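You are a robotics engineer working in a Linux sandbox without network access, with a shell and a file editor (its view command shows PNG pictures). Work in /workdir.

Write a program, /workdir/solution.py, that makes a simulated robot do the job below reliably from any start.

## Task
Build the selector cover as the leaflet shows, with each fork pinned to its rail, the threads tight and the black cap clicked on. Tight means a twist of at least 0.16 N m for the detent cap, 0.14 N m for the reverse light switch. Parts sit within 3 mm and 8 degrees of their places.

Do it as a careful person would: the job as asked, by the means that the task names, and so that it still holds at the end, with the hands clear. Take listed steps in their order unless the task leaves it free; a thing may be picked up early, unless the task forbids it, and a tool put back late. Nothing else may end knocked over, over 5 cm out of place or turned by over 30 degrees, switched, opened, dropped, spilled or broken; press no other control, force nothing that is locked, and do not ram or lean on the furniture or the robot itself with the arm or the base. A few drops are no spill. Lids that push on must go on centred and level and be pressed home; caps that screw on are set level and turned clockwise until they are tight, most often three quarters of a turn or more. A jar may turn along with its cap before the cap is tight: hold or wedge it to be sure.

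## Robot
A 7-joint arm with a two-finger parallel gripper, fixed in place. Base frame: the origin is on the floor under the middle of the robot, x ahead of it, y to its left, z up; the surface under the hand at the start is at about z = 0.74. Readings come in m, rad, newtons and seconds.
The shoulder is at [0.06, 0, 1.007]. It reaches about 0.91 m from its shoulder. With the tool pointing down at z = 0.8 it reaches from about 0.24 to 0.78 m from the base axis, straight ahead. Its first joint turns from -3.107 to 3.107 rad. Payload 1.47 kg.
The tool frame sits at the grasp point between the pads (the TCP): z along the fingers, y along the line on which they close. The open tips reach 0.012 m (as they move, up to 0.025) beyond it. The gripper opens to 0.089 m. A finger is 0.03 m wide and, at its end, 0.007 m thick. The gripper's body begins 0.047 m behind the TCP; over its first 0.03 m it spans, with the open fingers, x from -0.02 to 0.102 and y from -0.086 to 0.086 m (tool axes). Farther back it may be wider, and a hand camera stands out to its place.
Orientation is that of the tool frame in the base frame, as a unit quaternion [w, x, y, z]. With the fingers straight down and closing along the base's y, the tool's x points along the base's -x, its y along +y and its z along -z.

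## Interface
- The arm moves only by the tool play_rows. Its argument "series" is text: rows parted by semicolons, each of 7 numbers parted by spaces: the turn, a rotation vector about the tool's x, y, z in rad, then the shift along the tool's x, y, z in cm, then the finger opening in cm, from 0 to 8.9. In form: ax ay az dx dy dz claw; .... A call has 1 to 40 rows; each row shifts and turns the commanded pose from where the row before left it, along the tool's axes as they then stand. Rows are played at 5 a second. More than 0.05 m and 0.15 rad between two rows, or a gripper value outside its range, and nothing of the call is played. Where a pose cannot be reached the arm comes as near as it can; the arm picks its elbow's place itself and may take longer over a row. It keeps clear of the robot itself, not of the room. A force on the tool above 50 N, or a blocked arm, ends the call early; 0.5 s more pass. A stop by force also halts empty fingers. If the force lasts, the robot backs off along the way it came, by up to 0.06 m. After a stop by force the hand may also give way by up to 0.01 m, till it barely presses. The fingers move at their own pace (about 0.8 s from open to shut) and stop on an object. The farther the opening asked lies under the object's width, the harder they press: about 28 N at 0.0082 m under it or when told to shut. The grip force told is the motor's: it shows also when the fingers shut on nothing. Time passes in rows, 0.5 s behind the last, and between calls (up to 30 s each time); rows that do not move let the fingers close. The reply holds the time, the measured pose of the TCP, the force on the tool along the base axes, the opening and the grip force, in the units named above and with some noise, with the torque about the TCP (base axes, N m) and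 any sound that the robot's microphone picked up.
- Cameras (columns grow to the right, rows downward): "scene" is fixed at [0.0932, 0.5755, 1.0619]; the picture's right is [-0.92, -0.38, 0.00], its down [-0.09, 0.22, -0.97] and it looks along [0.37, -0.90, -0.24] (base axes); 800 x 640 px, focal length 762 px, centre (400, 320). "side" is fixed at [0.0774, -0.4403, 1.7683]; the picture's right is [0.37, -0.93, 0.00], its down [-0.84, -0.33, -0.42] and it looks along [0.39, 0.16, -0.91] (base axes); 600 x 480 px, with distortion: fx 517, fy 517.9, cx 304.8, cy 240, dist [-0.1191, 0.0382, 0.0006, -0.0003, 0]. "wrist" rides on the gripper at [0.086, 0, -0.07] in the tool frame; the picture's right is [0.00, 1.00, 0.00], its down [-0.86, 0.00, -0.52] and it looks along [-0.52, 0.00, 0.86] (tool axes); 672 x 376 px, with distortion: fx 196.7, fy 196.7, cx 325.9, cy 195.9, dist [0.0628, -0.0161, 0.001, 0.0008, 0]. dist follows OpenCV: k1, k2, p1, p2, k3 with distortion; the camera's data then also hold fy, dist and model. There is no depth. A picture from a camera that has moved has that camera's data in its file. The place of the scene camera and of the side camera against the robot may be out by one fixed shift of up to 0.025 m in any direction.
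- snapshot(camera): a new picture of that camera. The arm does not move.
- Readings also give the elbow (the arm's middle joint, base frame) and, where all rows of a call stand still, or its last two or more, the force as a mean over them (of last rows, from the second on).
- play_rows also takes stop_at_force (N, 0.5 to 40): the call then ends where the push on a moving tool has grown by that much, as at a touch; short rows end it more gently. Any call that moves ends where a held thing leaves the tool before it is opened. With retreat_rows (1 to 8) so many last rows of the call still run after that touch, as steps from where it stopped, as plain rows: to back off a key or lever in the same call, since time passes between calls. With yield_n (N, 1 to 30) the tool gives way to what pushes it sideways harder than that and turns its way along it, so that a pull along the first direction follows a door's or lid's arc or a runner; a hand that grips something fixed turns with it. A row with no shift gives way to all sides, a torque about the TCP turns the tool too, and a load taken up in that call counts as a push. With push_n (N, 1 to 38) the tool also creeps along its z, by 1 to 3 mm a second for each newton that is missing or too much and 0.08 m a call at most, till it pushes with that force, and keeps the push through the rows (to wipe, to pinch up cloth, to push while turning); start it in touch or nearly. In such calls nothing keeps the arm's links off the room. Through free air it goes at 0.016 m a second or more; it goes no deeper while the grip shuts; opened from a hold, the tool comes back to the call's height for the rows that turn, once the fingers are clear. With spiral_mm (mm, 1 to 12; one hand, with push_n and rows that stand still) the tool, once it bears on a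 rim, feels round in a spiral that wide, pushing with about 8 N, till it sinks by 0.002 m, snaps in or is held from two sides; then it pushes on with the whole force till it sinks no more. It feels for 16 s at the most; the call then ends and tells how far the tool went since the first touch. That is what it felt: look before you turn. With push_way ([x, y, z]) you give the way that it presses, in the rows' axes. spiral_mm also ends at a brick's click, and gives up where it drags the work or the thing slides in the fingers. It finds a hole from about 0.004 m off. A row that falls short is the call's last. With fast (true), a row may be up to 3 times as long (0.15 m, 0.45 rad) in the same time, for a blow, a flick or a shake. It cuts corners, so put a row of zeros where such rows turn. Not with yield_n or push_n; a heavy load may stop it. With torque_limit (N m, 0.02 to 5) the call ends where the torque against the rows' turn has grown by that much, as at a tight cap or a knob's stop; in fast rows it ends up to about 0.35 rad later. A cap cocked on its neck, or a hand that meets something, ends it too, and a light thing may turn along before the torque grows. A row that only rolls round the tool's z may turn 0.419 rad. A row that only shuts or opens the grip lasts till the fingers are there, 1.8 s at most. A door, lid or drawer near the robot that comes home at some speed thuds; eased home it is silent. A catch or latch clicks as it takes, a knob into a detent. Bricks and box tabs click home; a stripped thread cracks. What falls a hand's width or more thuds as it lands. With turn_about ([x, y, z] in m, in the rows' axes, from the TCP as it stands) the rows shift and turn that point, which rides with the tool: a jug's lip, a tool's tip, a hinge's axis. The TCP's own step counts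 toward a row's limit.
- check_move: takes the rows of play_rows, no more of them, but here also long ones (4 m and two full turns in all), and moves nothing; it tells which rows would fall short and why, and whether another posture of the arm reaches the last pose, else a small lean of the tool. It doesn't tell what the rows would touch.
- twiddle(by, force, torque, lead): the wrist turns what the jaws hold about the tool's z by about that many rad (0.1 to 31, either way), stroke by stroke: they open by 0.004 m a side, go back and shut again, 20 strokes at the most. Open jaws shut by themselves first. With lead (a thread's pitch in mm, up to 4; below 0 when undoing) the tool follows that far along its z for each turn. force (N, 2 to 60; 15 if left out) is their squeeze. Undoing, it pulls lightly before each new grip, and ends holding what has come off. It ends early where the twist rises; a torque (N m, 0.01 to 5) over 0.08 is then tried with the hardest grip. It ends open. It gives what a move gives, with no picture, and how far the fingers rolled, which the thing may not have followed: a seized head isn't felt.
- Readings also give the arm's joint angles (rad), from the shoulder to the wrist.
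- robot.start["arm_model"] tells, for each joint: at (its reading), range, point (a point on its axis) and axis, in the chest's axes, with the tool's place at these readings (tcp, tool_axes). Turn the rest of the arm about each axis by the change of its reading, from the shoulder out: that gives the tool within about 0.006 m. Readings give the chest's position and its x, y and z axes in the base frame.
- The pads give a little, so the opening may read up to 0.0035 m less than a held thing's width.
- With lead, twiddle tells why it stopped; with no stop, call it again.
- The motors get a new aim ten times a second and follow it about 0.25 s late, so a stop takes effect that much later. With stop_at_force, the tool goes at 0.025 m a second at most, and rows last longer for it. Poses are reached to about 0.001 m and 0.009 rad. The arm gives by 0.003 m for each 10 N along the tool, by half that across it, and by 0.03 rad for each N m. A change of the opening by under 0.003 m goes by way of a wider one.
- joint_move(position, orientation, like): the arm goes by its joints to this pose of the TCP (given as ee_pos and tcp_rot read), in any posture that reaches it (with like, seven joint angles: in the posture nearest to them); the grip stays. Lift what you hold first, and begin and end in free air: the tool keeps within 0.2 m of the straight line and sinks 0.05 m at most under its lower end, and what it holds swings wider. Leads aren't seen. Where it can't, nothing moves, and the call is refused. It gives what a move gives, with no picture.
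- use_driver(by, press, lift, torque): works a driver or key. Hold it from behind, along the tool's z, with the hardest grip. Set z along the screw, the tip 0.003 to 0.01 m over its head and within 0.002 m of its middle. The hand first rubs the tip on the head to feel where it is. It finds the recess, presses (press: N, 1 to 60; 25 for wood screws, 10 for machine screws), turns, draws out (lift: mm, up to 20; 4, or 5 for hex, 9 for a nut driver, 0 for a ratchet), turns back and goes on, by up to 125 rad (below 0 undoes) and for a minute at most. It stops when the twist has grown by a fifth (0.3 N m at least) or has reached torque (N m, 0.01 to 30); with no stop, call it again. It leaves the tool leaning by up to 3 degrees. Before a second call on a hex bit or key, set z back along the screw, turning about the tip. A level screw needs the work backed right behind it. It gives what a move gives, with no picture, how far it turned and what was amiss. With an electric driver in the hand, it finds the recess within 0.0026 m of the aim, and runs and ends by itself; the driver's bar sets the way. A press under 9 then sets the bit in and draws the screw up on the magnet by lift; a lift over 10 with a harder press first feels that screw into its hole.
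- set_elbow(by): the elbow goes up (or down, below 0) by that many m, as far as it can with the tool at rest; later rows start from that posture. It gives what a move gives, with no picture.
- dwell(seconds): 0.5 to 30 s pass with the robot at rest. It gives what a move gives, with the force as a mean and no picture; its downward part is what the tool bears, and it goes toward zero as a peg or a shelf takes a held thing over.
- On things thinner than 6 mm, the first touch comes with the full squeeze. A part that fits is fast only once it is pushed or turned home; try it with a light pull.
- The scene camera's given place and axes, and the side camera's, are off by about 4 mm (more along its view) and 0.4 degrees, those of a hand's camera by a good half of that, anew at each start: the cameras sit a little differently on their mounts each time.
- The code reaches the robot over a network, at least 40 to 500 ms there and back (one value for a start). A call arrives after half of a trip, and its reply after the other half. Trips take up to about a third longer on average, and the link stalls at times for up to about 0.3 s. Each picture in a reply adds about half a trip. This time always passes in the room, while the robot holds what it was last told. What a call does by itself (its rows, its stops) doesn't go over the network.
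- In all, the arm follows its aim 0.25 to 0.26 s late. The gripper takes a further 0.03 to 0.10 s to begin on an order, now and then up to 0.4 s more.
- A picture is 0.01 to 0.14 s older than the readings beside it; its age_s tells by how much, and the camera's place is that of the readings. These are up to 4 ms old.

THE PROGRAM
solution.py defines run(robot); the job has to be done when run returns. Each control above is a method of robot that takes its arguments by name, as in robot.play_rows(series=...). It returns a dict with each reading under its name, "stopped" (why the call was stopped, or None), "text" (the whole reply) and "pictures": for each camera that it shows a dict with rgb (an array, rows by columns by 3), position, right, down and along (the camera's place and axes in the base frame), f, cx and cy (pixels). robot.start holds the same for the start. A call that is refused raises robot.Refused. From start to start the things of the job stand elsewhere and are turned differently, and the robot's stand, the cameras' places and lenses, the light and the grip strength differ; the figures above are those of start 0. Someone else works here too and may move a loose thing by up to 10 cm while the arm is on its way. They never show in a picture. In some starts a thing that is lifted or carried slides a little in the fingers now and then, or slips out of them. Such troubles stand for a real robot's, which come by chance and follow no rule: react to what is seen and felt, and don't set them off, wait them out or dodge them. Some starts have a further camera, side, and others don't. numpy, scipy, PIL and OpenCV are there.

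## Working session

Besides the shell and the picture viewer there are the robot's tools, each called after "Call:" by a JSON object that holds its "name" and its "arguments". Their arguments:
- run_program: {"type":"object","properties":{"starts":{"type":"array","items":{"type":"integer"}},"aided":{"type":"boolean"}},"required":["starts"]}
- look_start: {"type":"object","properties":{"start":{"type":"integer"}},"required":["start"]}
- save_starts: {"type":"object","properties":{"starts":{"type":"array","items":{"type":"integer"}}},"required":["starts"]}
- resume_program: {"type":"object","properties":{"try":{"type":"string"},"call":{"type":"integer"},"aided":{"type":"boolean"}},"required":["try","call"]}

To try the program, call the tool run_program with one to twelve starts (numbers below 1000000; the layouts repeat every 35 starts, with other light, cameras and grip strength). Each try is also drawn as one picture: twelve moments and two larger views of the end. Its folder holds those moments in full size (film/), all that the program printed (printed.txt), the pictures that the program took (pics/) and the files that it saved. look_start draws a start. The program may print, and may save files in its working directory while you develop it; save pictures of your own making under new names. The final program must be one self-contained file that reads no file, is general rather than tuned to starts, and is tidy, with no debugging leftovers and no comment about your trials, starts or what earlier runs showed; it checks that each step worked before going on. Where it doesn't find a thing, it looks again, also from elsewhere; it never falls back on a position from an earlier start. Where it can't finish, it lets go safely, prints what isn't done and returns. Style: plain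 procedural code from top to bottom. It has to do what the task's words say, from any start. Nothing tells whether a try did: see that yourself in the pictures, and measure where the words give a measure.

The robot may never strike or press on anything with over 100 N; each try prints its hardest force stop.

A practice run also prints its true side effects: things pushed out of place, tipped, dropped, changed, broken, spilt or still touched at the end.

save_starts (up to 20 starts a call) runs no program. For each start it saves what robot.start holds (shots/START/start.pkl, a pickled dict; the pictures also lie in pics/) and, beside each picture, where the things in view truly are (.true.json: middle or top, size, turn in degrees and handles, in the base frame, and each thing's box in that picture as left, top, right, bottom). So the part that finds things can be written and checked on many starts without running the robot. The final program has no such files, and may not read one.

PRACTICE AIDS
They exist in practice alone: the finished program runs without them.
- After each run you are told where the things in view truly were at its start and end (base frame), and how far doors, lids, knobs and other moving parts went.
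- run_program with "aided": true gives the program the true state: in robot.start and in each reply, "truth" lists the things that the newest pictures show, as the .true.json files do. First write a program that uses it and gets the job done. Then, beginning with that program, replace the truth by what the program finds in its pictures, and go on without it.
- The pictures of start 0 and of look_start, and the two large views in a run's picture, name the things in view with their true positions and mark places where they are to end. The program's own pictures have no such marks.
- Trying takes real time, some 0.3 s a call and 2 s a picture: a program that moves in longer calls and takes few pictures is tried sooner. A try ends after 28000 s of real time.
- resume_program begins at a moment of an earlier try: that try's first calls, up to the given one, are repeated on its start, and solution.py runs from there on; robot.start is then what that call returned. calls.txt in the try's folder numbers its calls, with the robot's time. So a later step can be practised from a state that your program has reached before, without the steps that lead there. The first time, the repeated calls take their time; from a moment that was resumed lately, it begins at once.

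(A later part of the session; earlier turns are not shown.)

```bash
cd /workdir; cat src/a_*.py src/b_*.py src/c_*.py
```

```text
"""Builds the selector cover.

The hand camera surveys the bench and shape models are fitted to the edges in its pictures.
Each part is then picked, measured in the hand, fitted by touch and checked.
Shapes are given in millimetres; everything else is in metres, radians and newtons.
"""
from functools import cache
from types import SimpleNamespace as Record

import cv2
import numpy as np
from scipy import sparse
from scipy.spatial import ConvexHull
from scipy.spatial.transform import Rotation

MM = 0.001
DEG = np.pi / 180
X, Y, Z = np.eye(3)
TABLE = 0.74


class Setback(Exception):
    """A step did not go as planned."""


# ---------------------------------------------------------------- poses

def unit(v):
    v = np.asarray(v, float)
    return v / (np.linalg.norm(v, axis=-1, keepdims=True) + 1e-12)


def wrap(angle):
    return (angle + np.pi) % (2 * np.pi) - np.pi


def turn(vector):
    return Rotation.from_rotvec(vector).as_matrix()


def turn_of(matrix):
    return Rotation.from_matrix(matrix).as_rotvec()


def pose(place=(0, 0, 0), axes=np.eye(3)):
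    place, axes = np.asarray(place, float), np.asarray(axes, float)
    T = np.zeros(np.broadcast_shapes(place.shape[:-1], axes.shape[:-2]) + (4, 4))
    T[..., :3, :3], T[..., :3, 3], T[..., 3, 3] = axes, place, 1
    return T


def axes_from(z, x):
    z = unit(z)
    x = unit(x - z * np.sum(z * x, -1, keepdims=True))
    return np.stack(np.broadcast_arrays(x, np.cross(z, x), z), -1)


def inverse(T):
    return np.linalg.inv(T)


def apply(T, points):
    return np.asarray(points) @ T[:3, :3].T + T[:3, 3]


def shifted(T, by):
    return pose(by) @ T


def turned(T, vector, about):
    R = turn(vector)
    return pose(about - R @ about, R) @ T


def heading(angle):
    return np.stack([np.cos(angle), np.sin(angle), np.zeros_like(angle)], -1)


def bearing(v):
    return np.arctan2(v[..., 1], v[..., 0])


def gap_between(A, B):
    return np.linalg.norm(A[:3, 3] - B[:3, 3]), np.linalg.norm(turn_of(A[:3, :3].T @ B[:3, :3]))


# ---------------------------------------------------------------- solids

def circle(radius, sides=24):
    return radius * 2 / (1 + np.cos(np.pi / sides)) * heading(np.arange(sides) * 2 * np.pi / sides)[:, :2]


def solid(corners, paint):
    return Record(corners=np.asarray(corners, float) * MM, paint=paint, hole=False)


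def prism(outline, low, high, paint):
    return solid([(x, y, z) for x, y in outline for z in (low, high)], paint)


def box(xs, ys, zs, paint):
    return prism([(x, y) for x in xs for y in ys], *zs, paint)


def lathe(profile, paint, at=(0, 0), along=2):
    """A round piece along the x, y or z axis (0, 1, 2), from pairs of radius and height."""
    return solid([np.insert(p + at, along, height) for radius, height in profile for p in circle(radius)], paint)


def rod(radius, ends, paint, at=(0, 0), along=2):
    return lathe([(radius, end) for end in ends], paint, at, along)


def hexagon(radius, ends, paint, at=(0, 0), phase=0):
    return prism(radius * heading(np.arange(phase, 360, 60) * DEG)[:, :2] + at, *ends, paint)


def bore(radius, ends, at=(0, 0), along=2):
    """A hole: it shows as its rims only."""
    piece = rod(radius, ends, 'hole', at, along)
    piece.hole = True
    return piece


def depth_in(shape, points):
    """How far each point lies inside each solid of a shape (below 0: outside)."""
    return -np.maximum.reduceat(points @ shape.planes[:, :3].T + shape.planes[:, 3], shape.firsts, axis=-1)


def edges_of(hull, spacing):
    """Samples along a hull's edges: place, stretch, and the normals of the two faces."""
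    rows = []
    for face, (triangle, others) in enumerate(zip(hull.simplices, hull.neighbors)):
        for k, other in enumerate(others):
            n1, n2 = hull.equations[[face, other], :3]
            if other > face and n1 @ n2 < 0.9999:
                a, b = hull.points[np.delete(triangle, k)]
                count = max(1, round(np.linalg.norm(b - a) / spacing))
                rows += [(a + (b - a) * (i + 0.5) / count, (b - a) / count, n1, n2) for i in range(count)]
    return np.array(rows)


def skin_of(hull, spacing):
    """Samples over a hull's faces: place and normal."""
    a, b, c = hull.points[hull.simplices].transpose(1, 0, 2)
    areas = np.cumsum(np.linalg.norm(np.cross(b - a, c - a), axis=1) / 2)
    count = int(areas[-1] / spacing ** 2) + 4
    face = np.searchsorted(areas, (np.arange(count) + 0.5) / count * areas[-1])
    u, v = (np.outer([0.7548777, 0.5698403], np.arange(count) + 1) % 1)[..., None]
    u, v = np.where(u + v > 1, (1 - u, 1 - v), (u, v))
    return np.stack([a[face] + u * (b - a)[face] + v * (c - a)[face], hull.equations[face, :3]], 1)


def shape_of(pieces, spacing=2.0):
    """Joins convex pieces and samples the edges and faces that stay on the outside."""
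    solids = [p for p in pieces if not p.hole]
    hulls = [ConvexHull(p.corners) for p in solids]
    planes = [np.unique(h.equations.round(7), axis=0) for h in hulls]
    shape = Record(solids=solids, planes=np.vstack(planes).astype(np.float32),
                   firsts=np.cumsum([0] + [len(p) for p in planes[:-1]]),
                   corners=np.vstack([p.corners for p in solids]))
    edges, skins, paints = [], [], []
    for piece, hull in zip(solids, hulls):
        rows = edges_of(hull, spacing * MM)
        across = np.cross(unit(rows[:, 1]), rows[:, 2])
        probes = rows[:, None, 0] + 0.15 * MM * (heading(np.arange(7.5, 360, 15) * DEG)[:, :2] @ np.stack([rows[:, 2], across], 1))
        filled = np.array([(depth_in(shape, p).max(1) > 0).mean() for p in probes])
        smooth = np.sum(rows[:, 2] * rows[:, 3], 1) > 0.95
        edges.append(rows[np.where(smooth, filled < 0.6, (abs(filled - 0.5) > 0.06) & (filled < 0.95))])
        skin = skin_of(hull, 1.3 * spacing * MM)
        skins.append(skin[depth_in(shape, skin[:, 0] + 0.3 * MM * skin[:, 1]).max(1) < 0])
        paints += [piece.paint] * len(skins[-1])
    for piece in pieces:
        if piece.hole:
            hull = ConvexHull(piece.corners)
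            rows = edges_of(hull, spacing * MM)
            rows = rows[np.sum(rows[:, 2] * rows[:, 3], 1) < 0.95]
            axis = unit(piece.corners[-1] - piece.corners[len(piece.corners) // 2 - 1])
            outward = axis * np.sign((rows[:, 0] - piece.corners.mean(0)) @ axis)[:, None]
            rows[:, 2], rows[:, 3] = outward, np.zeros(3)
            edges.append(rows[depth_in(shape, rows[:, 0] + 0.5 * MM * outward).max(1) < 0])
    shape.edges, shape.skin, shape.paints = np.vstack(edges), np.vstack(skins), np.array(paints)
    shape.smooth = np.sum(shape.edges[:, 2] * shape.edges[:, 3], 1) > 0.95
    shape.middle = (shape.corners.min(0) + shape.corners.max(0)) / 2
    shape.radius = np.linalg.norm(shape.corners - shape.middle, axis=1).max()
    return shape


def hidden_by(shape, points, eye):
    """Which points the shape hides from the eye (all in the shape's frame)."""
    hidden = np.zeros(len(points), bool)
    ways = unit(eye - points)
    offset = shape.middle - points
    near = np.linalg.norm(offset - ways * np.maximum(np.sum(offset * ways, 1), 0)[:, None], axis=1) < shape.radius
    above = np.float32(points[near]) @ shape.planes[:, :3].T + (shape.planes[:, 3] + np.float32(0.2 * MM))
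    rate = np.float32(ways[near]) @ shape.planes[:, :3].T + np.float32(1e-9)
    crossing = -above / rate
    enter = np.maximum.reduceat(np.where(rate < 0, crossing, 0), shape.firsts, axis=1)
    leave = np.minimum.reduceat(np.where(rate > 0, crossing, 1), shape.firsts, axis=1)
    hidden[near] = (np.maximum(enter, 0) < leave).any(1)
    return hidden


# ---------------------------------------------------------------- the hand

def tip_reach(opening):
    """How far the finger tips stand out beyond the TCP."""
    return (np.sqrt(55 ** 2 - (opening / MM / 2 - 8.9) ** 2) - 29.85) * MM


def hand_pieces(opening):
    """The pads and ribs of the fingers, their links, the gripper's body and the camera."""
    inner, tip = opening / MM / 2, tip_reach(opening) / MM
    pad = [(x, y, z) for x, z in ((-12, 0), (12, 0), (-15, -3), (15, -3), (-15, -45), (15, -45)) for y in (0, 7)]
    rib = [(x, y, z) for x in (-9, 9) for y in (0, 13) for z in (-10, -45)]
    link = [(x, y, z) for x in (-16, 16) for y, z in ((0, -42), (16, -40), (36, -60), (36, -72), (0, -72))]
    fingers = [solid((np.array(part) + [0, inner, tip]) * [1, side, 1], 'hand') for part in (pad, rib, link) for side in (-1, 1)]
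    body = [(x * side, y, z) for x, z in ((27, -47), (40, -77), (40, -160)) for side in (-1, 1) for y in (-55, 55)]
    return fingers + [solid(body, 'hand'), box((68, 102), (-22, 22), (-95, -52), 'hand')]


# ---------------------------------------------------------------- the parts

def cover_pieces():
    """Origin under the middle of the base; the rails run along y and go in from -y."""
    half = [(52, -67.7), (103.8, -58.7), (109.7, -51.5), (109.7, 6), (106, 14), (55.8, 67.8)]
    pieces = [box((-115, 115), (-75, 75), (0, 11.3), 'blue'),
              prism([(s * x, y) for x, y in half for s in (-1, 1)], 11.3, 18.3, 'grey'),
              rod(12.7, (18.3, 29.8), 'grey', (-90, -38)), bore(7.3, (17, 29.8), (-90, -38)),
              rod(10, (18.3, 25.7), 'grey', (90, -38)), rod(4.7, (25.7, 35), 'grey', (90, -38))]
    for s in (-1, 1):
        x = 34 * s
        pieces += [box((x - 15.3, x + 15.3), (-33.3, 11.3), (18.3, 27.3), 'blue'),
                   box((27.8 * s, 47.7 * s), (-61.8, -44.2), (18.3, 53.7), 'grey'),
                   box((20.3 * s, 27.8 * s), (-58.5, -47.5), (18.3, 34.5), 'grey'),
                   box((x - 15, x + 15), (36, 64.2), (18.3, 53.8), 'grey'),
                   rod(10, (53.8, 62), 'grey', (x, 50)), bore(7, (50, 62), (x, 50)),
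                   bore(6.2, (-61.8, -44.2), (x, 40), 1), bore(6.2, (36, 64.2), (x, 40), 1),
                   hexagon(5.2, (18.3, 21.6), 'grey', (91.7 * s, 2.1), 30)]
        for t in (-1, 1):
            pieces += [box((x + 12.85 * t, x + 15.3 * t), (-33.3, 11.3), (27.3, 31), 'blue'),
                       box((x - 12.85, x + 12.85), (-11 + 19.85 * t, -11 + 22.3 * t), (27.3, 31), 'blue'),
                       box((20.3 * s, 27.8 * s), (-53 + 5.5 * t, -53 + 8.8 * t), (18.3, 53.7), 'grey')]
    return pieces


def fork_pieces(radius, paint):
    """Origin under the middle of the hub; the prongs stand at its +y end."""
    centre, radii = 26 + radius, (radius - 5.8, radius - 0.2)
    arc = np.linspace(np.pi, 2 * np.pi, 13)
    bow = [solid([(r * np.cos(a), y, centre + r * np.sin(a)) for r in radii for a in ends for y in (12.2, 17.8)], paint)
           for ends in zip(arc, arc[1:])]
    tips = [box(s * np.array(radii), (12.2, 17.8), (centre, centre + 8.8), paint) for s in (-1, 1)]
    return [box((-12, 12), (-19, 19), (0, 24), paint), box((-7.5, 7.5), (12.2, 17.8), (24, 28), paint),
            bore(6.1, (-19, 19), (0, 12), 1), bore(2.4, (0, 24), (0, -10)), *bow, *tips]


def rail_pieces():
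    """Origin on the axis where the head ends; the shaft runs along +y, the pin hole along z."""
    return [rod(6, (0, 108.5), 'steel', along=1), rod(5, (108.5, 115.5), 'steel', along=1),
            lathe([(6, 115.5), (6, 127), (3.2, 130)], 'steel', along=1), bore(2.5, (-5.7, 5.7), (0, 41)),
            box((-9.8, 9.8), (-7.8, 0), (-8.7, 8.7), 'black'), box((-6, 6), (-17, -7.8), (-8.7, 8.7), 'black'),
            box((-9.8, 9.8), (-24.8, -17), (-8.7, 8.7), 'black')]


def round_pieces():
    """The turned parts by name; each stands on its origin, with its axis along z."""
    return {
        'pin': [lathe([(0.8, 0), (2.3, 4.4), (2.3, 23.5)], 'steel'), rod(6.3, (23.5, 35), 'red')],
        'plunger': [lathe([(1.1, 0), (5.9, 4.9), (5.9, 28)], 'steel'), rod(2.9, (28, 38), 'steel')],
        'spring': [rod(5.2, (0.5, 15.5), 'navy')],
        'cap': [rod(14.3, (0, 18.5), 'gold'), rod(13.9, (18.5, 38), 'gold'), bore(11.3, (0, 18))],
        'breather': [rod(9.8, (0, 14.5), 'black'), bore(5.7, (0, 10))],
        'interlock': [lathe([(5, 9.8), (7, 11), (7, 43), (5, 44.2)], 'gold'),
                      lathe([(3, 0), (5, 2), (5, 9.8)], 'gold'), lathe([(5, 44.2), (5, 52), (3, 54)], 'gold')],
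        'switch': [rod(5.5, (0, 10.3), 'steel'), hexagon(13.8, (10.3, 22), 'steel'), rod(9.8, (22, 32.7), 'green'),
                   box((-4.5, -3.5), (-3, 3), (32.7, 40), 'gold'), box((3.5, 4.5), (-3, 3), (32.7, 40), 'gold')]}


def block(middle, half, heights):
    return box(*[(m - h, m + h) for m, h in zip(middle, half)], heights, 'grey')


def socket(middle, outer, inner, top):
    wall = (outer - inner) / 2
    return [block(middle + s * (inner + wall) * way, half, (10, top))
            for s in (-1, 1) for way, half in ((X[:2], (wall, outer)), (Y[:2], (inner, wall)))]


def cradle(middle, way, top):
    return [block(middle + s * 8.2 * way[:2], 2.7 - 0.7 * way[:2], (10, top)) for s in (-1, 1)]


def board_pieces(s):
    """A parts board with its holders; `s` is 1 for the left board and -1 for the right one."""
    pieces = [block((0, 0), (119.5, 114.2), (0, 10)), rod(8.8, (10, 17.3), 'grey', (-20 * s, 70)),
              rod(2.3, (10, 16), 'grey', (-35 * s, -15)),
              *socket((25 * s, -15), 11.3, 6.5, 22), *socket((85 * s, -15), 7.9, 2.9, 26),
              *cradle((-90 * s, 45), X, 18), *cradle((-90 * s, -30), X, 18)]
    if s > 0:
        return pieces + cradle((9, -80), Y, 21) + cradle((51, -80), Y, 21)
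    return pieces + socket((-70, -80), 11.3, 6.5, 21)


def leaflet_pieces():
    """Origin under the middle of the card's lower edge; it leans back toward +y."""
    steps = np.linspace((0, 4), (147, 264), 23)
    card = [solid([(x, y + t, z) for x in (-210, 210) for y, z in ends for t in (0, 2)], 'grey') for ends in zip(steps, steps[1:])]
    return card + [box((-209, 209), (2, 162), (0, 3), 'grey')]


def all_shapes():
    shapes = {name: shape_of(pieces, 1.5) for name, pieces in round_pieces().items()}
    shapes.update({'big fork': shape_of(fork_pieces(28, 'gold')), 'small fork': shape_of(fork_pieces(22, 'grey')),
                   'rail': shape_of(rail_pieces()), 'cover': shape_of(cover_pieces(), 3),
                   'left board': shape_of(board_pieces(1), 4), 'right board': shape_of(board_pieces(-1), 4),
                   'leaflet': shape_of(leaflet_pieces(), 8)})
    return shapes
```

```bash
cd /workdir; cat src/d_*.py src/e_*.py
```

```text
# ---------------------------------------------------------------- fitting shapes to pictures

CAMERA = pose([0.0856, 0, -0.0704], axes_from([-0.5171, 0, 0.8559], Y))


def view_of(picture, opening):
    """A hand camera picture with its lens, its stated pose and the pixels that the hand leaves free."""
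    right, along = np.array(picture['right']), np.array(picture['along'])
    view = Record(rgb=np.ascontiguousarray(picture['rgb']), dist=picture.get('dist', np.zeros(5)),
                  stated=pose(picture['position'], axes_from(along, right)), opening=opening,
                  focal=np.array([picture['f'], picture.get('fy', picture['f'])]),
                  centre=np.array([picture['cx'], picture['cy']]))
    view.tool = view.stated @ inverse(CAMERA)
    view.free = np.ones(view.rgb.shape[:2], np.uint8)
    for piece in hand_pieces(opening)[:-1]:
        draw(view, view.free, apply(inverse(CAMERA), piece.corners), 0)
    return view


def draw(view, canvas, corners, value):
    """Fills the outline of a convex piece whose corners are given in the camera's frame."""
    if len(corners) < 20:
        corners = np.linspace(corners[:, None], corners[None], 9).reshape(-1, 3)
    ahead = corners[corners[:, 2] > 0.015]
    if len(ahead):
        cv2.fillConvexPoly(canvas, cv2.convexHull(project(view, ahead).round().astype(np.int32)), value)


def project(view, points):
    """Pixels of points that are given in the camera's frame."""
    k1, k2, p1, p2 = view.dist[:4]
    depth = np.maximum(points[..., 2], 0.005)
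    x, y = points[..., 0] / depth, points[..., 1] / depth
    r2 = np.minimum(x * x + y * y, 4.0)
    gain = 1 + r2 * (k1 + k2 * r2) + 2 * (p1 * y + p2 * x) * (r2 < 4)
    return np.stack([x * gain + p2 * r2, y * gain + p1 * r2], -1) * view.focal + view.centre


def eye_of(cell, view):
    return view.stated @ cell.mount


def pixels_of(cell, view, points):
    return project(view, apply(inverse(eye_of(cell, view)), points))


def sample(image, pixels, smooth=True):
    """Values of an image at any array of pixels; zero outside of it."""
    flat = np.float32(pixels).reshape(-1, 2)
    grid = np.resize(flat, (len(flat) // 512 + 1, 512, 2))
    values = cv2.remap(image, grid, None, cv2.INTER_LINEAR if smooth else cv2.INTER_NEAREST)
    return values.reshape((-1,) + image.shape[2:])[:len(flat)].reshape(pixels.shape[:-1] + image.shape[2:])


def in_sight(cell, view, points, things):
    """Which points are in the picture, with neither the hand nor one of the things in front."""
    clear = sample(view.free, pixels_of(cell, view, points), False) > 0
    eye = eye_of(cell, view)[:3, 3]
    for thing in things:
        back = inverse(thing.pose)
        clear[clear] = ~hidden_by(thing.shape, apply(back, points[clear]), apply(back, eye))
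    return clear


def facing_edges(shape, eye):
    """Edge samples that are turned toward an eye given in the shape's frame."""
    front = np.einsum('ik,ijk->ij', eye - shape.edges[:, 0], shape.edges[:, 2:]) > 0
    return np.flatnonzero(np.where(shape.smooth, front[:, 0] != front[:, 1], front.any(1)))


def seen_edges(cell, view, thing, others):
    index = facing_edges(thing.shape, apply(inverse(thing.pose), eye_of(cell, view)[:3, 3]))
    return index[in_sight(cell, view, apply(thing.pose, thing.shape.edges[index, 0]), [thing, *others])]


def match_edges(cell, view, thing, index, reach):
    """Searches across each edge sample for the nearest step in colour, up to `reach` pixels."""
    eye = eye_of(cell, view)
    points = apply(thing.pose, thing.shape.edges[index, 0])
    stretch = thing.shape.edges[index, 1] @ thing.pose[:3, :3].T
    across = unit(np.cross(points - eye[:3, 3], stretch))
    here, aside, ahead = pixels_of(cell, view, np.stack([points, points + across * 1e-4, points + stretch]))
    normal = unit((ahead - here)[:, ::-1] * [1, -1])
    scale = np.sum((aside - here) * normal, 1) / 1e-4
    steps = np.arange(-reach - 1, reach + 1.1, 0.5)
    line = here[:, None] + steps[:, None] * normal[:, None]
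    beside = 0.7 * unit(ahead - here)[:, None]
    colours = sum(np.float32(sample(view.rgb, line + k * beside)) for k in (-1, 0, 1)) / 3
    slope = np.linalg.norm(colours[:, 2:] - colours[:, :-2], axis=2) / np.sqrt(colours[:, 1:-1].mean(2) + 20)
    before, peak, after = slope[:, :-2], slope[:, 1:-1], slope[:, 2:]
    merit = ((peak >= before) & (peak > after)) * np.sqrt(peak) * np.exp(-(steps[2:-2] / reach) ** 2)
    best = (np.arange(len(index)), merit.argmax(1))
    fine = 0.25 * (after[best] - before[best]) / np.maximum(2 * peak[best] - before[best] - after[best], 1e-6)
    strength = np.where(merit[best] > 0, peak[best] ** 2 / (peak[best] ** 2 + 1), 0)
    return Record(points=points, across=across * scale[:, None], eye=eye, strength=strength,
                  off=steps[2:-2][best[1]] + np.clip(fine, -0.25, 0.25),
                  length=np.minimum(np.linalg.norm(ahead - here, axis=1), 3))


def nudged(T, step, about):
    return shifted(turned(T, step[3:], about), step[:3])


def fit(cell, views, thing, play, others=(), reaches=(5, 3, 2, 1.5), mount_play=None):
    """Moves a thing until its edges lie on those in the views; returns the share that does.

    `play` is the 6 x 6 covariance of its pose (shift, then turn about its middle, in base axes).
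    With `mount_play` the camera's seat on the hand is corrected along with it.
    """
    size = 6 if mount_play is None else 12
    prior = np.zeros((size, size))
    prior[:6, :6] = np.linalg.inv(play)
    if mount_play is not None:
        prior[6:, 6:] = np.linalg.inv(mount_play)
    moved, support = np.zeros(size), 0.0
    for stage, reach in enumerate(reaches):
        if stage % 2 == 0:
            seen = [(view, seen_edges(cell, view, thing, others)) for view in views]
        found = [match_edges(cell, view, thing, index, reach) for view, index in seen if len(index)]
        if not found:
            return 0.0
        middle = apply(thing.pose, thing.shape.middle)
        J = np.vstack([np.hstack([m.across, np.cross(m.points - middle, m.across), -m.across @ m.eye[:3, :3],
                                  np.cross(m.across, m.points - m.eye[:3, 3]) @ m.eye[:3, :3]])[:, :size] for m in found])
        off, strength, length = (np.concatenate([getattr(m, k) for m in found]) for k in ('off', 'strength', 'length'))
        step = np.zeros(size)
        for width in np.array([0.7, 0.45, 0.3, 0.3]) * reach:
            weight = 0.2 * strength * length / (1 + ((off - J @ step) / width) ** 2) ** 2
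            information = prior + J.T @ (J * weight[:, None])
            step = np.linalg.solve(information, J.T @ (weight * off) - prior @ moved)
        moved += step
        thing.pose = nudged(thing.pose, step[:6], middle)
        if mount_play is not None:
            cell.mount = cell.mount @ pose(step[6:9], turn(step[9:]))
        support = np.sum(length * strength * np.exp(-(off - J @ step) ** 2)) / length.sum()
        thing.doubt, thing.outline = np.linalg.inv(information)[:6, :6], length.sum()
    return support


def spread(shift, tilt=0.0, yaw=None, lift=None):
    """Covariance of a pose from its likely errors in millimetres and degrees."""
    errors = [shift * MM, shift * MM, (shift if lift is None else lift) * MM,
              tilt * DEG, tilt * DEG, (tilt if yaw is None else yaw) * DEG]
    return np.diag(np.square(errors) + 1e-12)


# ---------------------------------------------------------------- finding things

WOOD, GREY, BLACK, GOLD, RED, BLUE, GREEN = range(7)
SHOWS_AS = {'grey': (0.4, 1, 0.6, 0, 0, 0.1, 0), 'steel': (0.6, 1, 0.6, 0.1, 0, 0.1, 0),
            'black': (0.1, 0.5, 1, 0, 0, 0.1, 0), 'gold': (0.3, 0.1, 0.2, 1, 0, 0, 0),
            'red': (0, 0, 0, 0, 1, 0, 0), 'navy': (0.1, 0.2, 0.3, 0, 0, 1, 0), 'green': (0, 0, 0.1, 0, 0, 0, 1)}
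COUNTS = {'pin': 2, 'switch': 1, 'spring': 2, 'cap': 2, 'big fork': 1, 'interlock': 1,
          'rail': 2, 'small fork': 1, 'breather': 1, 'plunger': 2}
UNSURE = 101
CORNER, SIDE = np.array([-0.9, -1.0, 0]), 2000


def logs_of(view):
    return np.log(cv2.GaussianBlur(np.float32(view.rgb), (0, 0), 0.7) + 4)


def tones_of(view):
    """The tone of each pixel, with the wood of the bench as the measure of light and colour cast."""
    if not hasattr(view, 'tones'):
        logs = logs_of(view)
        warm, green, light = np.moveaxis(logs @ np.float32([[1, -0.5, 0.33], [0, 1, 0.33], [-1, -0.5, 0.33]]), -1, 0)
        wood, level = (abs(warm - 0.58) < 0.25) & (abs(green - 0.11) < 0.05) & (light > 4.4), 5.0
        if wood.mean() > 0.05:
            warm, green, level = warm - np.median(warm[wood]) + 0.56, green - np.median(green[wood]) + 0.09, np.median(light[wood])
        tests = {GREEN: (green > 0.2) & (logs[..., 1] > logs[..., 0] + 0.2), RED: (green < -0.15) & (warm > 0.3),
                 BLUE: warm < -0.2, GOLD: green > 0.16, BLACK: light < level - 0.85, GREY: warm < 0.22}
        view.tones = np.uint8(np.select(list(tests.values()), list(tests), WOOD))
    return view.tones


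def backdrop_of(cell, view):
    """What each pixel would show without the parts: 0 the bench, 1 a board's face, 2 something else."""
    backdrop, back = np.zeros_like(view.free), inverse(eye_of(cell, view))
    ground = apply(back @ cell.bench, np.stack(np.meshgrid(np.arange(-0.8, 0.8, 0.02), np.arange(-0.5, 0.001, 0.02), 0), -1))
    draw(view, backdrop, ground.reshape(-1, 3), 2)
    for thing in cell.boards + cell.large:
        for k, piece in enumerate(thing.shape.solids):
            draw(view, backdrop, apply(back @ thing.pose, piece.corners), 2)
            if k == 0 and 'board' in thing.name:
                draw(view, backdrop, apply(back @ thing.pose, piece.corners[piece.corners[:, 2] > 0]), 1)
    return np.where(cv2.dilate(np.uint8((backdrop == 2) | (view.free == 0)), np.ones((5, 5))), 2, backdrop)


def cues_of(cell, view):
    """For each pixel: its tone, how far it stands out from the backdrop, and the direction of the edge there."""
    if not hasattr(view, 'cues'):
        logs, tones, backdrop = logs_of(view), tones_of(view), backdrop_of(cell, view)
        odd = np.full(tones.shape, UNSURE / 255)
        for surface, tone in enumerate((WOOD, GREY)):
            plain = np.dstack([logs, np.ones_like(logs[..., 0])]) * ((backdrop == surface) & (tones == tone))[..., None]
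            plain = cv2.GaussianBlur(cv2.resize(plain, None, fx=1 / 8, fy=1 / 8, interpolation=cv2.INTER_AREA), (0, 0), 3)
            ground = cv2.resize(plain[..., :3] / (plain[..., 3:] + 1e-9), tones.shape[::-1])
            apart = np.linalg.norm(logs - ground, axis=2) + 0.2 * (tones != tone)
            odd = np.where(backdrop == surface, np.clip((apart - 0.2) / 0.3, 0, 1), odd)
        dx, dy = (cv2.Sobel(logs, cv2.CV_32F, *order) for order in ((1, 0), (0, 1)))
        doubled = np.stack([(dx * dx - dy * dy).sum(2), (2 * dx * dy).sum(2)], -1)
        doubled = cv2.GaussianBlur(doubled / (np.linalg.norm(doubled, axis=2, keepdims=True) + 0.4), (0, 0), 1.2)
        doubled[backdrop == 2] *= 0.5
        view.cues = np.uint8(np.dstack([tones, 255 * odd, 127 + 127 * doubled]).round())
    return view.cues


def grid(step):
    """Points over the whole bench plane, rows along y and columns along x."""
    ticks = np.arange(step / 2, SIDE, step) * MM
    return CORNER + np.stack(np.broadcast_arrays(ticks, ticks[:, None], TABLE), -1)


def heights_of(things):
    """A map in cells of 1 mm of how high the things stand over the bench (mm)."""
    heights = np.zeros((SIDE, SIDE), np.uint16)
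    pieces = [(apply(thing.pose, piece.corners) - CORNER - TABLE * Z) / MM for thing in things for piece in thing.shape.solids]
    for corners in sorted(pieces, key=lambda corners: corners[:, 2].max()):
        outline = cv2.convexHull(np.int32(8 * corners[:, :2] - 4))
        cv2.fillConvexPoly(heights, outline, max(1, round(corners[:, 2].max())), shift=3)
    return heights


def height_at(heights, points):
    """The map's height under the points, in the base frame."""
    return TABLE + MM * sample(heights, (points[..., :2] - CORNER[:2]) / MM - 0.5, False)


def widened(heights, by):
    return cv2.dilate(heights, cv2.getStructuringElement(cv2.MORPH_ELLIPSE, (2 * by + 1, 2 * by + 1)))


def tone_plan(cell, views, things=()):
    """A plan of the bench in cells of 5 mm: for each tone, the share of the views that show it there."""
    points = grid(5).reshape(-1, 3) + 0.005 * Z
    votes = np.zeros((7, len(points)), np.float32)
    for view in views:
        far = np.linalg.norm(points - view.stated[:3, 3], axis=1)
        index = np.flatnonzero(far < 2 * (view.stated[2, 3] - TABLE))
        index = index[in_sight(cell, view, points[index], things)]
        tones = sample(tones_of(view), pixels_of(cell, view, points[index]), False)
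        votes[tones, index] += far[index] ** -4
    return (votes / (votes.sum(0) + 1e-6)).reshape(7, SIDE // 5, SIDE // 5)


def likely_spots(plan, shape, depth, count):
    """Poses at which a large thing's tones, with wood around them, match the plan best.

    Only what lies before y = `depth` in the thing's own frame is compared.
    """
    outline = shape.corners[ConvexHull(shape.corners[:, :2]).vertices]
    ring = np.vstack([np.linspace(a, b, int(np.linalg.norm(b - a) / 0.005) + 1) + 0.012 * unit(np.cross(b - a, Z))
                      for a, b in zip(outline, np.roll(outline, -1, 0))])
    tops = {tone: shape.skin[(shape.skin[:, 1, 2] > 0.3) & (shape.paints == paint), 0] for tone, paint in ((GREY, 'grey'), (BLUE, 'blue'))}
    probes = {tone: points[points[:, 1] < depth] for tone, points in {WOOD: ring, **tops}.items() if len(points)}
    bins, places, peaks = np.arange(-47.5, 48) * 0.005, grid(5), []
    for yaw in np.arange(0, 360, 5) * DEG:
        match = 0
        for tone, points in probes.items():
            x, y, _ = turn(yaw * Z) @ points.T
            match += cv2.filter2D(plan[tone], -1, np.histogram2d(y, x, bins)[0] / len(points))
        peak = (match == cv2.dilate(match, np.ones((15, 15)))) & (match > 0.7 * match.max())
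        peaks += [(value / len(probes), pose(place, turn(yaw * Z))) for value, place in zip(match[peak], places[peak])]
    return distinct(peaks, count, 0.04, 0.3)


def distinct(rated, count, shift, angle):
    """The best of pairs of merit and pose, no two of them alike."""
    merits, poses, kept = np.array([merit for merit, _ in rated], float), np.array([T for _, T in rated]), []
    while len(kept) < count and np.isfinite(merits).any():
        merit, T = rated[merits.argmax()]
        kept.append((merit, T))
        near = np.linalg.norm(poses[:, :3, 3] - T[:3, 3], axis=1) < shift
        merits[near & (np.sum(poses[:, :3, :3] * T[:3, :3], (1, 2)) > 1 + 2 * np.cos(angle))] = -np.inf
    return kept


def thing_at(cell, name, T):
    return Record(name=name, shape=cell.shapes[name], pose=T, placed=False, merit=0, misses=0)


def middle_of(thing):
    return apply(thing.pose, thing.shape.middle)


def nearest_views(cell, views, point, count, things=()):
    clear = [view for view in views if in_sight(cell, view, point[None], things)[0]]
    return sorted(clear, key=lambda view: np.linalg.norm(view.stated[:3, 3] - point))[:count]


def find_fixture(cell, views, plan, name, count):
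    """Finds the cover, a board or the leaflet; returns None where nothing fits."""
    found = []
    for match, T in likely_spots(plan, cell.shapes[name], 0.025 if name == 'leaflet' else 1, count):
        thing = thing_at(cell, name, T)
        support = fit(cell, nearest_views(cell, views, T[:3, 3], 4), thing, spread(10, 0, 3, 0), reaches=(8, 6, 4, 3, 2, 1.5))
        thing.merit = support * match
        if thing.merit > 0.25:
            found.append(thing)
    return max(found, key=lambda thing: thing.merit, default=None)


def best_views(cell, views, points, things, count=4):
    """For each view, the points of which it is one of the nearest clear views."""
    far = np.array([np.linalg.norm(points - view.stated[:3, 3], axis=1) for view in views], np.float32)
    for view, row in zip(views, far):
        near = row < 0.5
        near[near] = in_sight(cell, view, points[near], things)
        row[~near] = np.inf
    return np.isfinite(far) & (far <= np.sort(far, 0)[:count][-1])


def odd_patches(cell, views, places, things):
    """Small groups of the places where something stands out, each with its views and the paints that show there."""
    odd, shows = np.zeros(len(places), bool), np.zeros((len(places), len(SHOWS_AS)))
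    table = np.array(list(SHOWS_AS.values())).T
    for height in (0.006, 0.016, 0.028):
        points = places + height * Z
        chosen = best_views(cell, views, points, things)
        votes, paints = np.zeros(len(places)), np.zeros_like(shows)
        for view, index in zip(views, chosen):
            tone, seen = sample(cues_of(cell, view), pixels_of(cell, view, points[index]), False).T[:2]
            votes[index] += np.select([seen > UNSURE, seen < UNSURE], [1, -1.5])
            paints[index] += table[tone]
        odd |= votes > 1
        shows = np.maximum(shows, paints / np.maximum(chosen.sum(0), 1)[:, None])
    places, shows, patches = places[odd], shows[odd], []
    _, numbers, sizes = np.unique(places[:, :2] // 0.024, axis=0, return_inverse=True, return_counts=True)
    for number in np.flatnonzero(sizes > 2):
        group = places[numbers == number]
        near = nearest_views(cell, views, group.mean(0) + 0.01 * Z, 3, things)
        if len(near) > 1:
            patches.append(Record(places=group, views=near, shows=dict(zip(SHOWS_AS, shows[numbers == number].max(0)))))
    return patches


def rests_of(name):
    """The ways in which a part may rest, as turns about its x and y and a lift: first the usual ones, then the others."""
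    if name == 'rail':
        usual, others = [(-1, 0), (-1, 90), (-5, 0)], [(5, 0), (-5, 90), (5, 90), (0, 0, 6), (2, 0)]
    elif 'fork' in name:
        usual, others = [(0, 0)], [(20, 0), (-20, 0), (0, 20), (0, -20), (-80, 0), (90, 0), (125, 0), (0, 70), (0, -70), (0, 100), (0, -100)]
    else:
        usual, others = [(0, 0), (90, 0)], [(40, 0), (65, 0), (115, 0), (180, 0)]
    return [[pose(sum(lift) * MM * Z, turn(pitch * DEG * X) @ turn(roll * DEG * Y)) for pitch, roll, *lift in rests] for rests in (usual, others)]


def lookalikes(thing):
    """Other poses in which the part would fill nearly the same space."""
    turns = {'rail': [Y * np.pi / 2], 'cap': [X * np.pi], 'plunger': [X * np.pi],
             'breather': [X * np.pi, X * np.pi / 2, -X * np.pi / 2, Y * np.pi / 2, -Y * np.pi / 2]}.get(thing.name, [])
    return [thing.pose @ turned(pose(), vector, thing.shape.middle) for vector in turns]


def cues_near(cell, view, pixels, moves):
    """The cues at each of the pixels, moved by each of the moves."""
    height, width = view.free.shape
    starts = np.int32(np.clip(pixels, 0, [width - 1, height - 1]).round() @ [1, width])
    packed = cues_of(cell, view).view(np.uint32).take(starts[..., None] + np.int32(moves.round() @ [1, width]), mode='clip')
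    return packed[..., None].view(np.uint8)


def match(cell, views, shape, poses, shifts):
    """How well the views show a shape's paints, and its edges, for each pose moved by each small shift."""
    mixed = np.random.default_rng(0).permutation
    spots, index = mixed(len(shape.skin))[:30], mixed(len(shape.edges))[:450 if shape.smooth.mean() > 0.3 else 180]
    core = shape.skin[spots, 0] - 0.0015 * shape.skin[spots, 1]
    table = np.array([SHOWS_AS[paint] for paint in shape.paints[spots]], np.float32)
    place, stretch, *faces = shape.edges[index].transpose(1, 0, 2)
    middle = apply(poses.mean(0), shape.middle)
    paints, edges, outline = 0, 0, 5
    for view in views:
        seen = inverse(eye_of(cell, view)) @ poses
        moves = pixels_of(cell, view, middle + shifts) - pixels_of(cell, view, middle)
        inner, starts, ends = (points @ seen[:, :3, :3].transpose(0, 2, 1) + seen[:, None, :3, 3] for points in (core, place, place + stretch))
        cues = cues_near(cell, view, project(view, inner), moves)
        paints += np.mean(table[np.arange(len(core))[:, None], cues[..., 0]] * (cues[..., 1] + np.float32(85)), 1) / 340
        one, other = (inverse(seen)[:, :3, 3] @ normal.T > np.sum(place * normal, 1) for normal in faces)
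        k, e = np.nonzero(np.where(shape.smooth[index], one != other, one | other))
        here, ahead = project(view, starts[k, e]), project(view, ends[k, e])
        (u, v), length = unit(ahead - here).T, sample(view.free, here, False) * np.minimum(np.linalg.norm(ahead - here, axis=1), 3)
        cues = cues_near(cell, view, here, moves)
        for channel, weight in ((2, v * v - u * u), (3, -2 * u * v)):
            sums = sparse.csr_array((np.float32(weight * length / 127), (k, np.arange(len(k)))), (len(poses), len(k)))
            edges += sums @ (cues[..., channel] - np.float32(127))
        outline += np.bincount(k, length, len(poses))[:, None]
    return paints / len(views), edges / outline


def best_matches(cell, views, shape, poses, shifts, count):
    paints, edges = match(cell, views, shape, poses, shifts)
    merit = np.sqrt(paints) * edges
    return [(merit[k].max(), shifted(poses[k], shifts[merit[k].argmax()])) for k in np.argsort(-merit.max(1))[:count]]


def mark_of(cell, name):
    """The paint by which a part is best told, and a spot that has it."""
    shape = cell.shapes[name]
    paint, spot = {'rail': ('black', (0, -12, 0)), 'pin': ('red', (0, 0, 29)), 'switch': ('green', (0, 0, 27))}.get(
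        name, (shape.paints[0], (0, 0, 12) if 'fork' in name else shape.middle / MM))
    return paint, np.array(spot) * MM


def likely_poses(cell, name, rests, patches):
    """Tries a part's rests, turned every way, on each patch; returns the best poses with their merit."""
    shape, rated, (paint, spot) = cell.shapes[name], [], mark_of(cell, name)
    for rest in rests:
        corners = (shape.corners - spot) @ rest[:3, :3].T
        upright = name in round_pieces() and abs(rest[2, 2]) > 0.999
        count = (12 if name == 'switch' else 1) if upright else int(np.clip(2 * np.pi * abs(corners[:, :2]).max() / 0.005, 16, 110))
        axes = turn(np.outer(np.arange(count) * 2 * np.pi / count, Z)) @ rest[:3, :3]
        poses = pose(rest[:3, 3] - axes @ spot - corners[:, 2].min() * Z, axes)
        for patch in patches:
            if patch.shows[paint] > (0.55 if paint == 'black' else 0.45):
                middle = patch.places.mean(0)
                rated += best_matches(cell, patch.views, shape, shifted(poses, middle), patch.places - middle, 4)
    return rated


def jiggled(cell, views, shape, T):
    """The best of small shifts and turns of a pose, with its merit."""
    shifts, turns = np.random.default_rng(0).normal(0, 0.0018, (2, 40, 3)) * (np.arange(40) > 0)[:, None]
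    return best_matches(cell, views, shape, T @ pose(shape.middle, turn(1.5 * turns / shape.radius)) @ pose(-shape.middle), shifts, 1)[0]


def weigh(cell, views, thing, others, play):
    """Fits a part to its nearest views and rates it; `merit` is 0.45 or more where it is right."""
    near = nearest_views(cell, views, middle_of(thing), 4, others)
    thing.merit = thing.evidence = 0
    support = fit(cell, near, thing, play, others, reaches=(4, 3, 2, 1.5)) if len(near) > 1 else 0
    if support:
        thing.merit = support * np.sqrt(match(cell, near, thing.shape, thing.pose[None], np.zeros((1, 3)))[0].item())
        thing.evidence = (support - 0.3) * thing.outline / len(near)
    return thing.merit


def best_twin(cell, views, thing, others, play):
    """Weighs a part, and returns it or the lookalike of it that the views bear out better."""
    if weigh(cell, views, thing, others, play) < 0.3:
        return thing
    twins = [Record(**vars(thing) | {'pose': T}) for T in lookalikes(thing)]
    twins = [twin for twin in twins if weigh(cell, views, twin, others, play) > 0.8 * thing.merit]
    return max([thing] + twins, key=lambda twin: twin.evidence)


def overlap(one, other):
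    """Whether a good share of the smaller of two things lies within the other, or hard by it."""
    small, large = sorted((one, other), key=lambda thing: thing.shape.radius)
    points = apply(inverse(large.pose) @ small.pose, small.shape.skin[::5, 0])
    return np.mean(depth_in(large.shape, points).max(1) > -0.001) > 0.3


def fits_of(cell, views, name, rests, patches, others):
    """Fits a part to the likeliest poses that other things leave free."""
    shape, rated = cell.shapes[name], []
    for _, T in distinct(likely_poses(cell, name, rests, patches), 24, 0.01, 0.5):
        near = nearest_views(cell, views, apply(T, shape.middle), 3, others)
        if near and not any(overlap(thing_at(cell, name, T), other) for other in others):
            rated.append(jiggled(cell, near, shape, T))
    return [best_twin(cell, views, thing_at(cell, name, T), others, spread(3, 12)) for _, T in distinct(rated, 5, 0.008, 0.5)]


def find_parts(cell, views, places, wanted, others):
    """Finds as many of the wanted parts (a list of names) on the places as it can; also returns the patches left over."""
    wanted, found, fits = list(wanted), [], []
    patches = odd_patches(cell, views, places[height_at(widened(heights_of(others), 2), places) <= places[:, 2]], others)
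    for stage, least in ((0, 0.5), (1, 0.5), (None, 0.36)):
        for name in [name for name in COUNTS if name in wanted]:
            if stage is not None:
                fits += fits_of(cell, views, name, rests_of(name)[stage], patches, others + found)
            for thing in sorted(fits, key=lambda thing: -thing.merit):
                if thing.name == name and name in wanted and thing.merit > least and not any(overlap(thing, other) for other in found):
                    wanted.remove(name)
                    found.append(thing)
            taken = widened(heights_of(found), 6)
            patches = [patch for patch in patches if np.mean(height_at(taken, patch.places) > TABLE) < 0.8]
    return found, patches


def find_bench(cell, views):
    """The bench's frame: on its front edge between the boards, with y toward the back."""
    frame = pose(np.mean([board.pose[:3, 3] for board in cell.boards], 0), cell.boards[0].pose[:3, :3])
    depths = np.arange(-0.3, -0.13, 0.002)
    points = apply(frame, np.stack(np.meshgrid(np.arange(-0.4, 0.4, 0.01), depths, 0), -1)[:, :, 0])
    steps = 0
    for view in views:
        pixels = pixels_of(cell, view, points)
        free = sample(view.free, pixels, False)
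        steps += np.sum(np.diff(np.log(sample(view.rgb, pixels)[..., 0] + 4.0), axis=0) * free[1:] * free[:-1], 1)
    return frame @ pose((depths[steps.argmax()] + 0.001) * Y)


def map_bench(cell, views):
    """Where parts may lie (points on the bench and the boards), and a height map of the bulky things beside them."""
    covered = height_at(widened(heights_of(cell.boards + cell.large), 3), grid(5)) > TABLE
    bulky = (tone_plan(cell, views)[WOOD] < 0.1) & ~covered & (apply(inverse(cell.bench), grid(5))[..., 1] > 0.08)
    bulky = cv2.morphologyEx(np.uint8(bulky), cv2.MORPH_OPEN, cv2.getStructuringElement(cv2.MORPH_ELLIPSE, (21, 21)))
    clutter = cv2.resize(np.uint16(bulky) * 70, (SIDE, SIDE), interpolation=cv2.INTER_NEAREST)
    places = grid(3).reshape(-1, 3)
    along, depth, _ = apply(inverse(cell.bench), places).T
    places = places[(abs(along) < 0.65) & (depth > -0.004) & (depth < 0.58) & (height_at(widened(clutter, 12), places) == TABLE)]
    over, near = (height_at(widened(heights_of(cell.boards), by), places) > TABLE for by in (0, 12))
    return np.vstack([places[~over], places[near] + 0.01 * Z]), clutter
```

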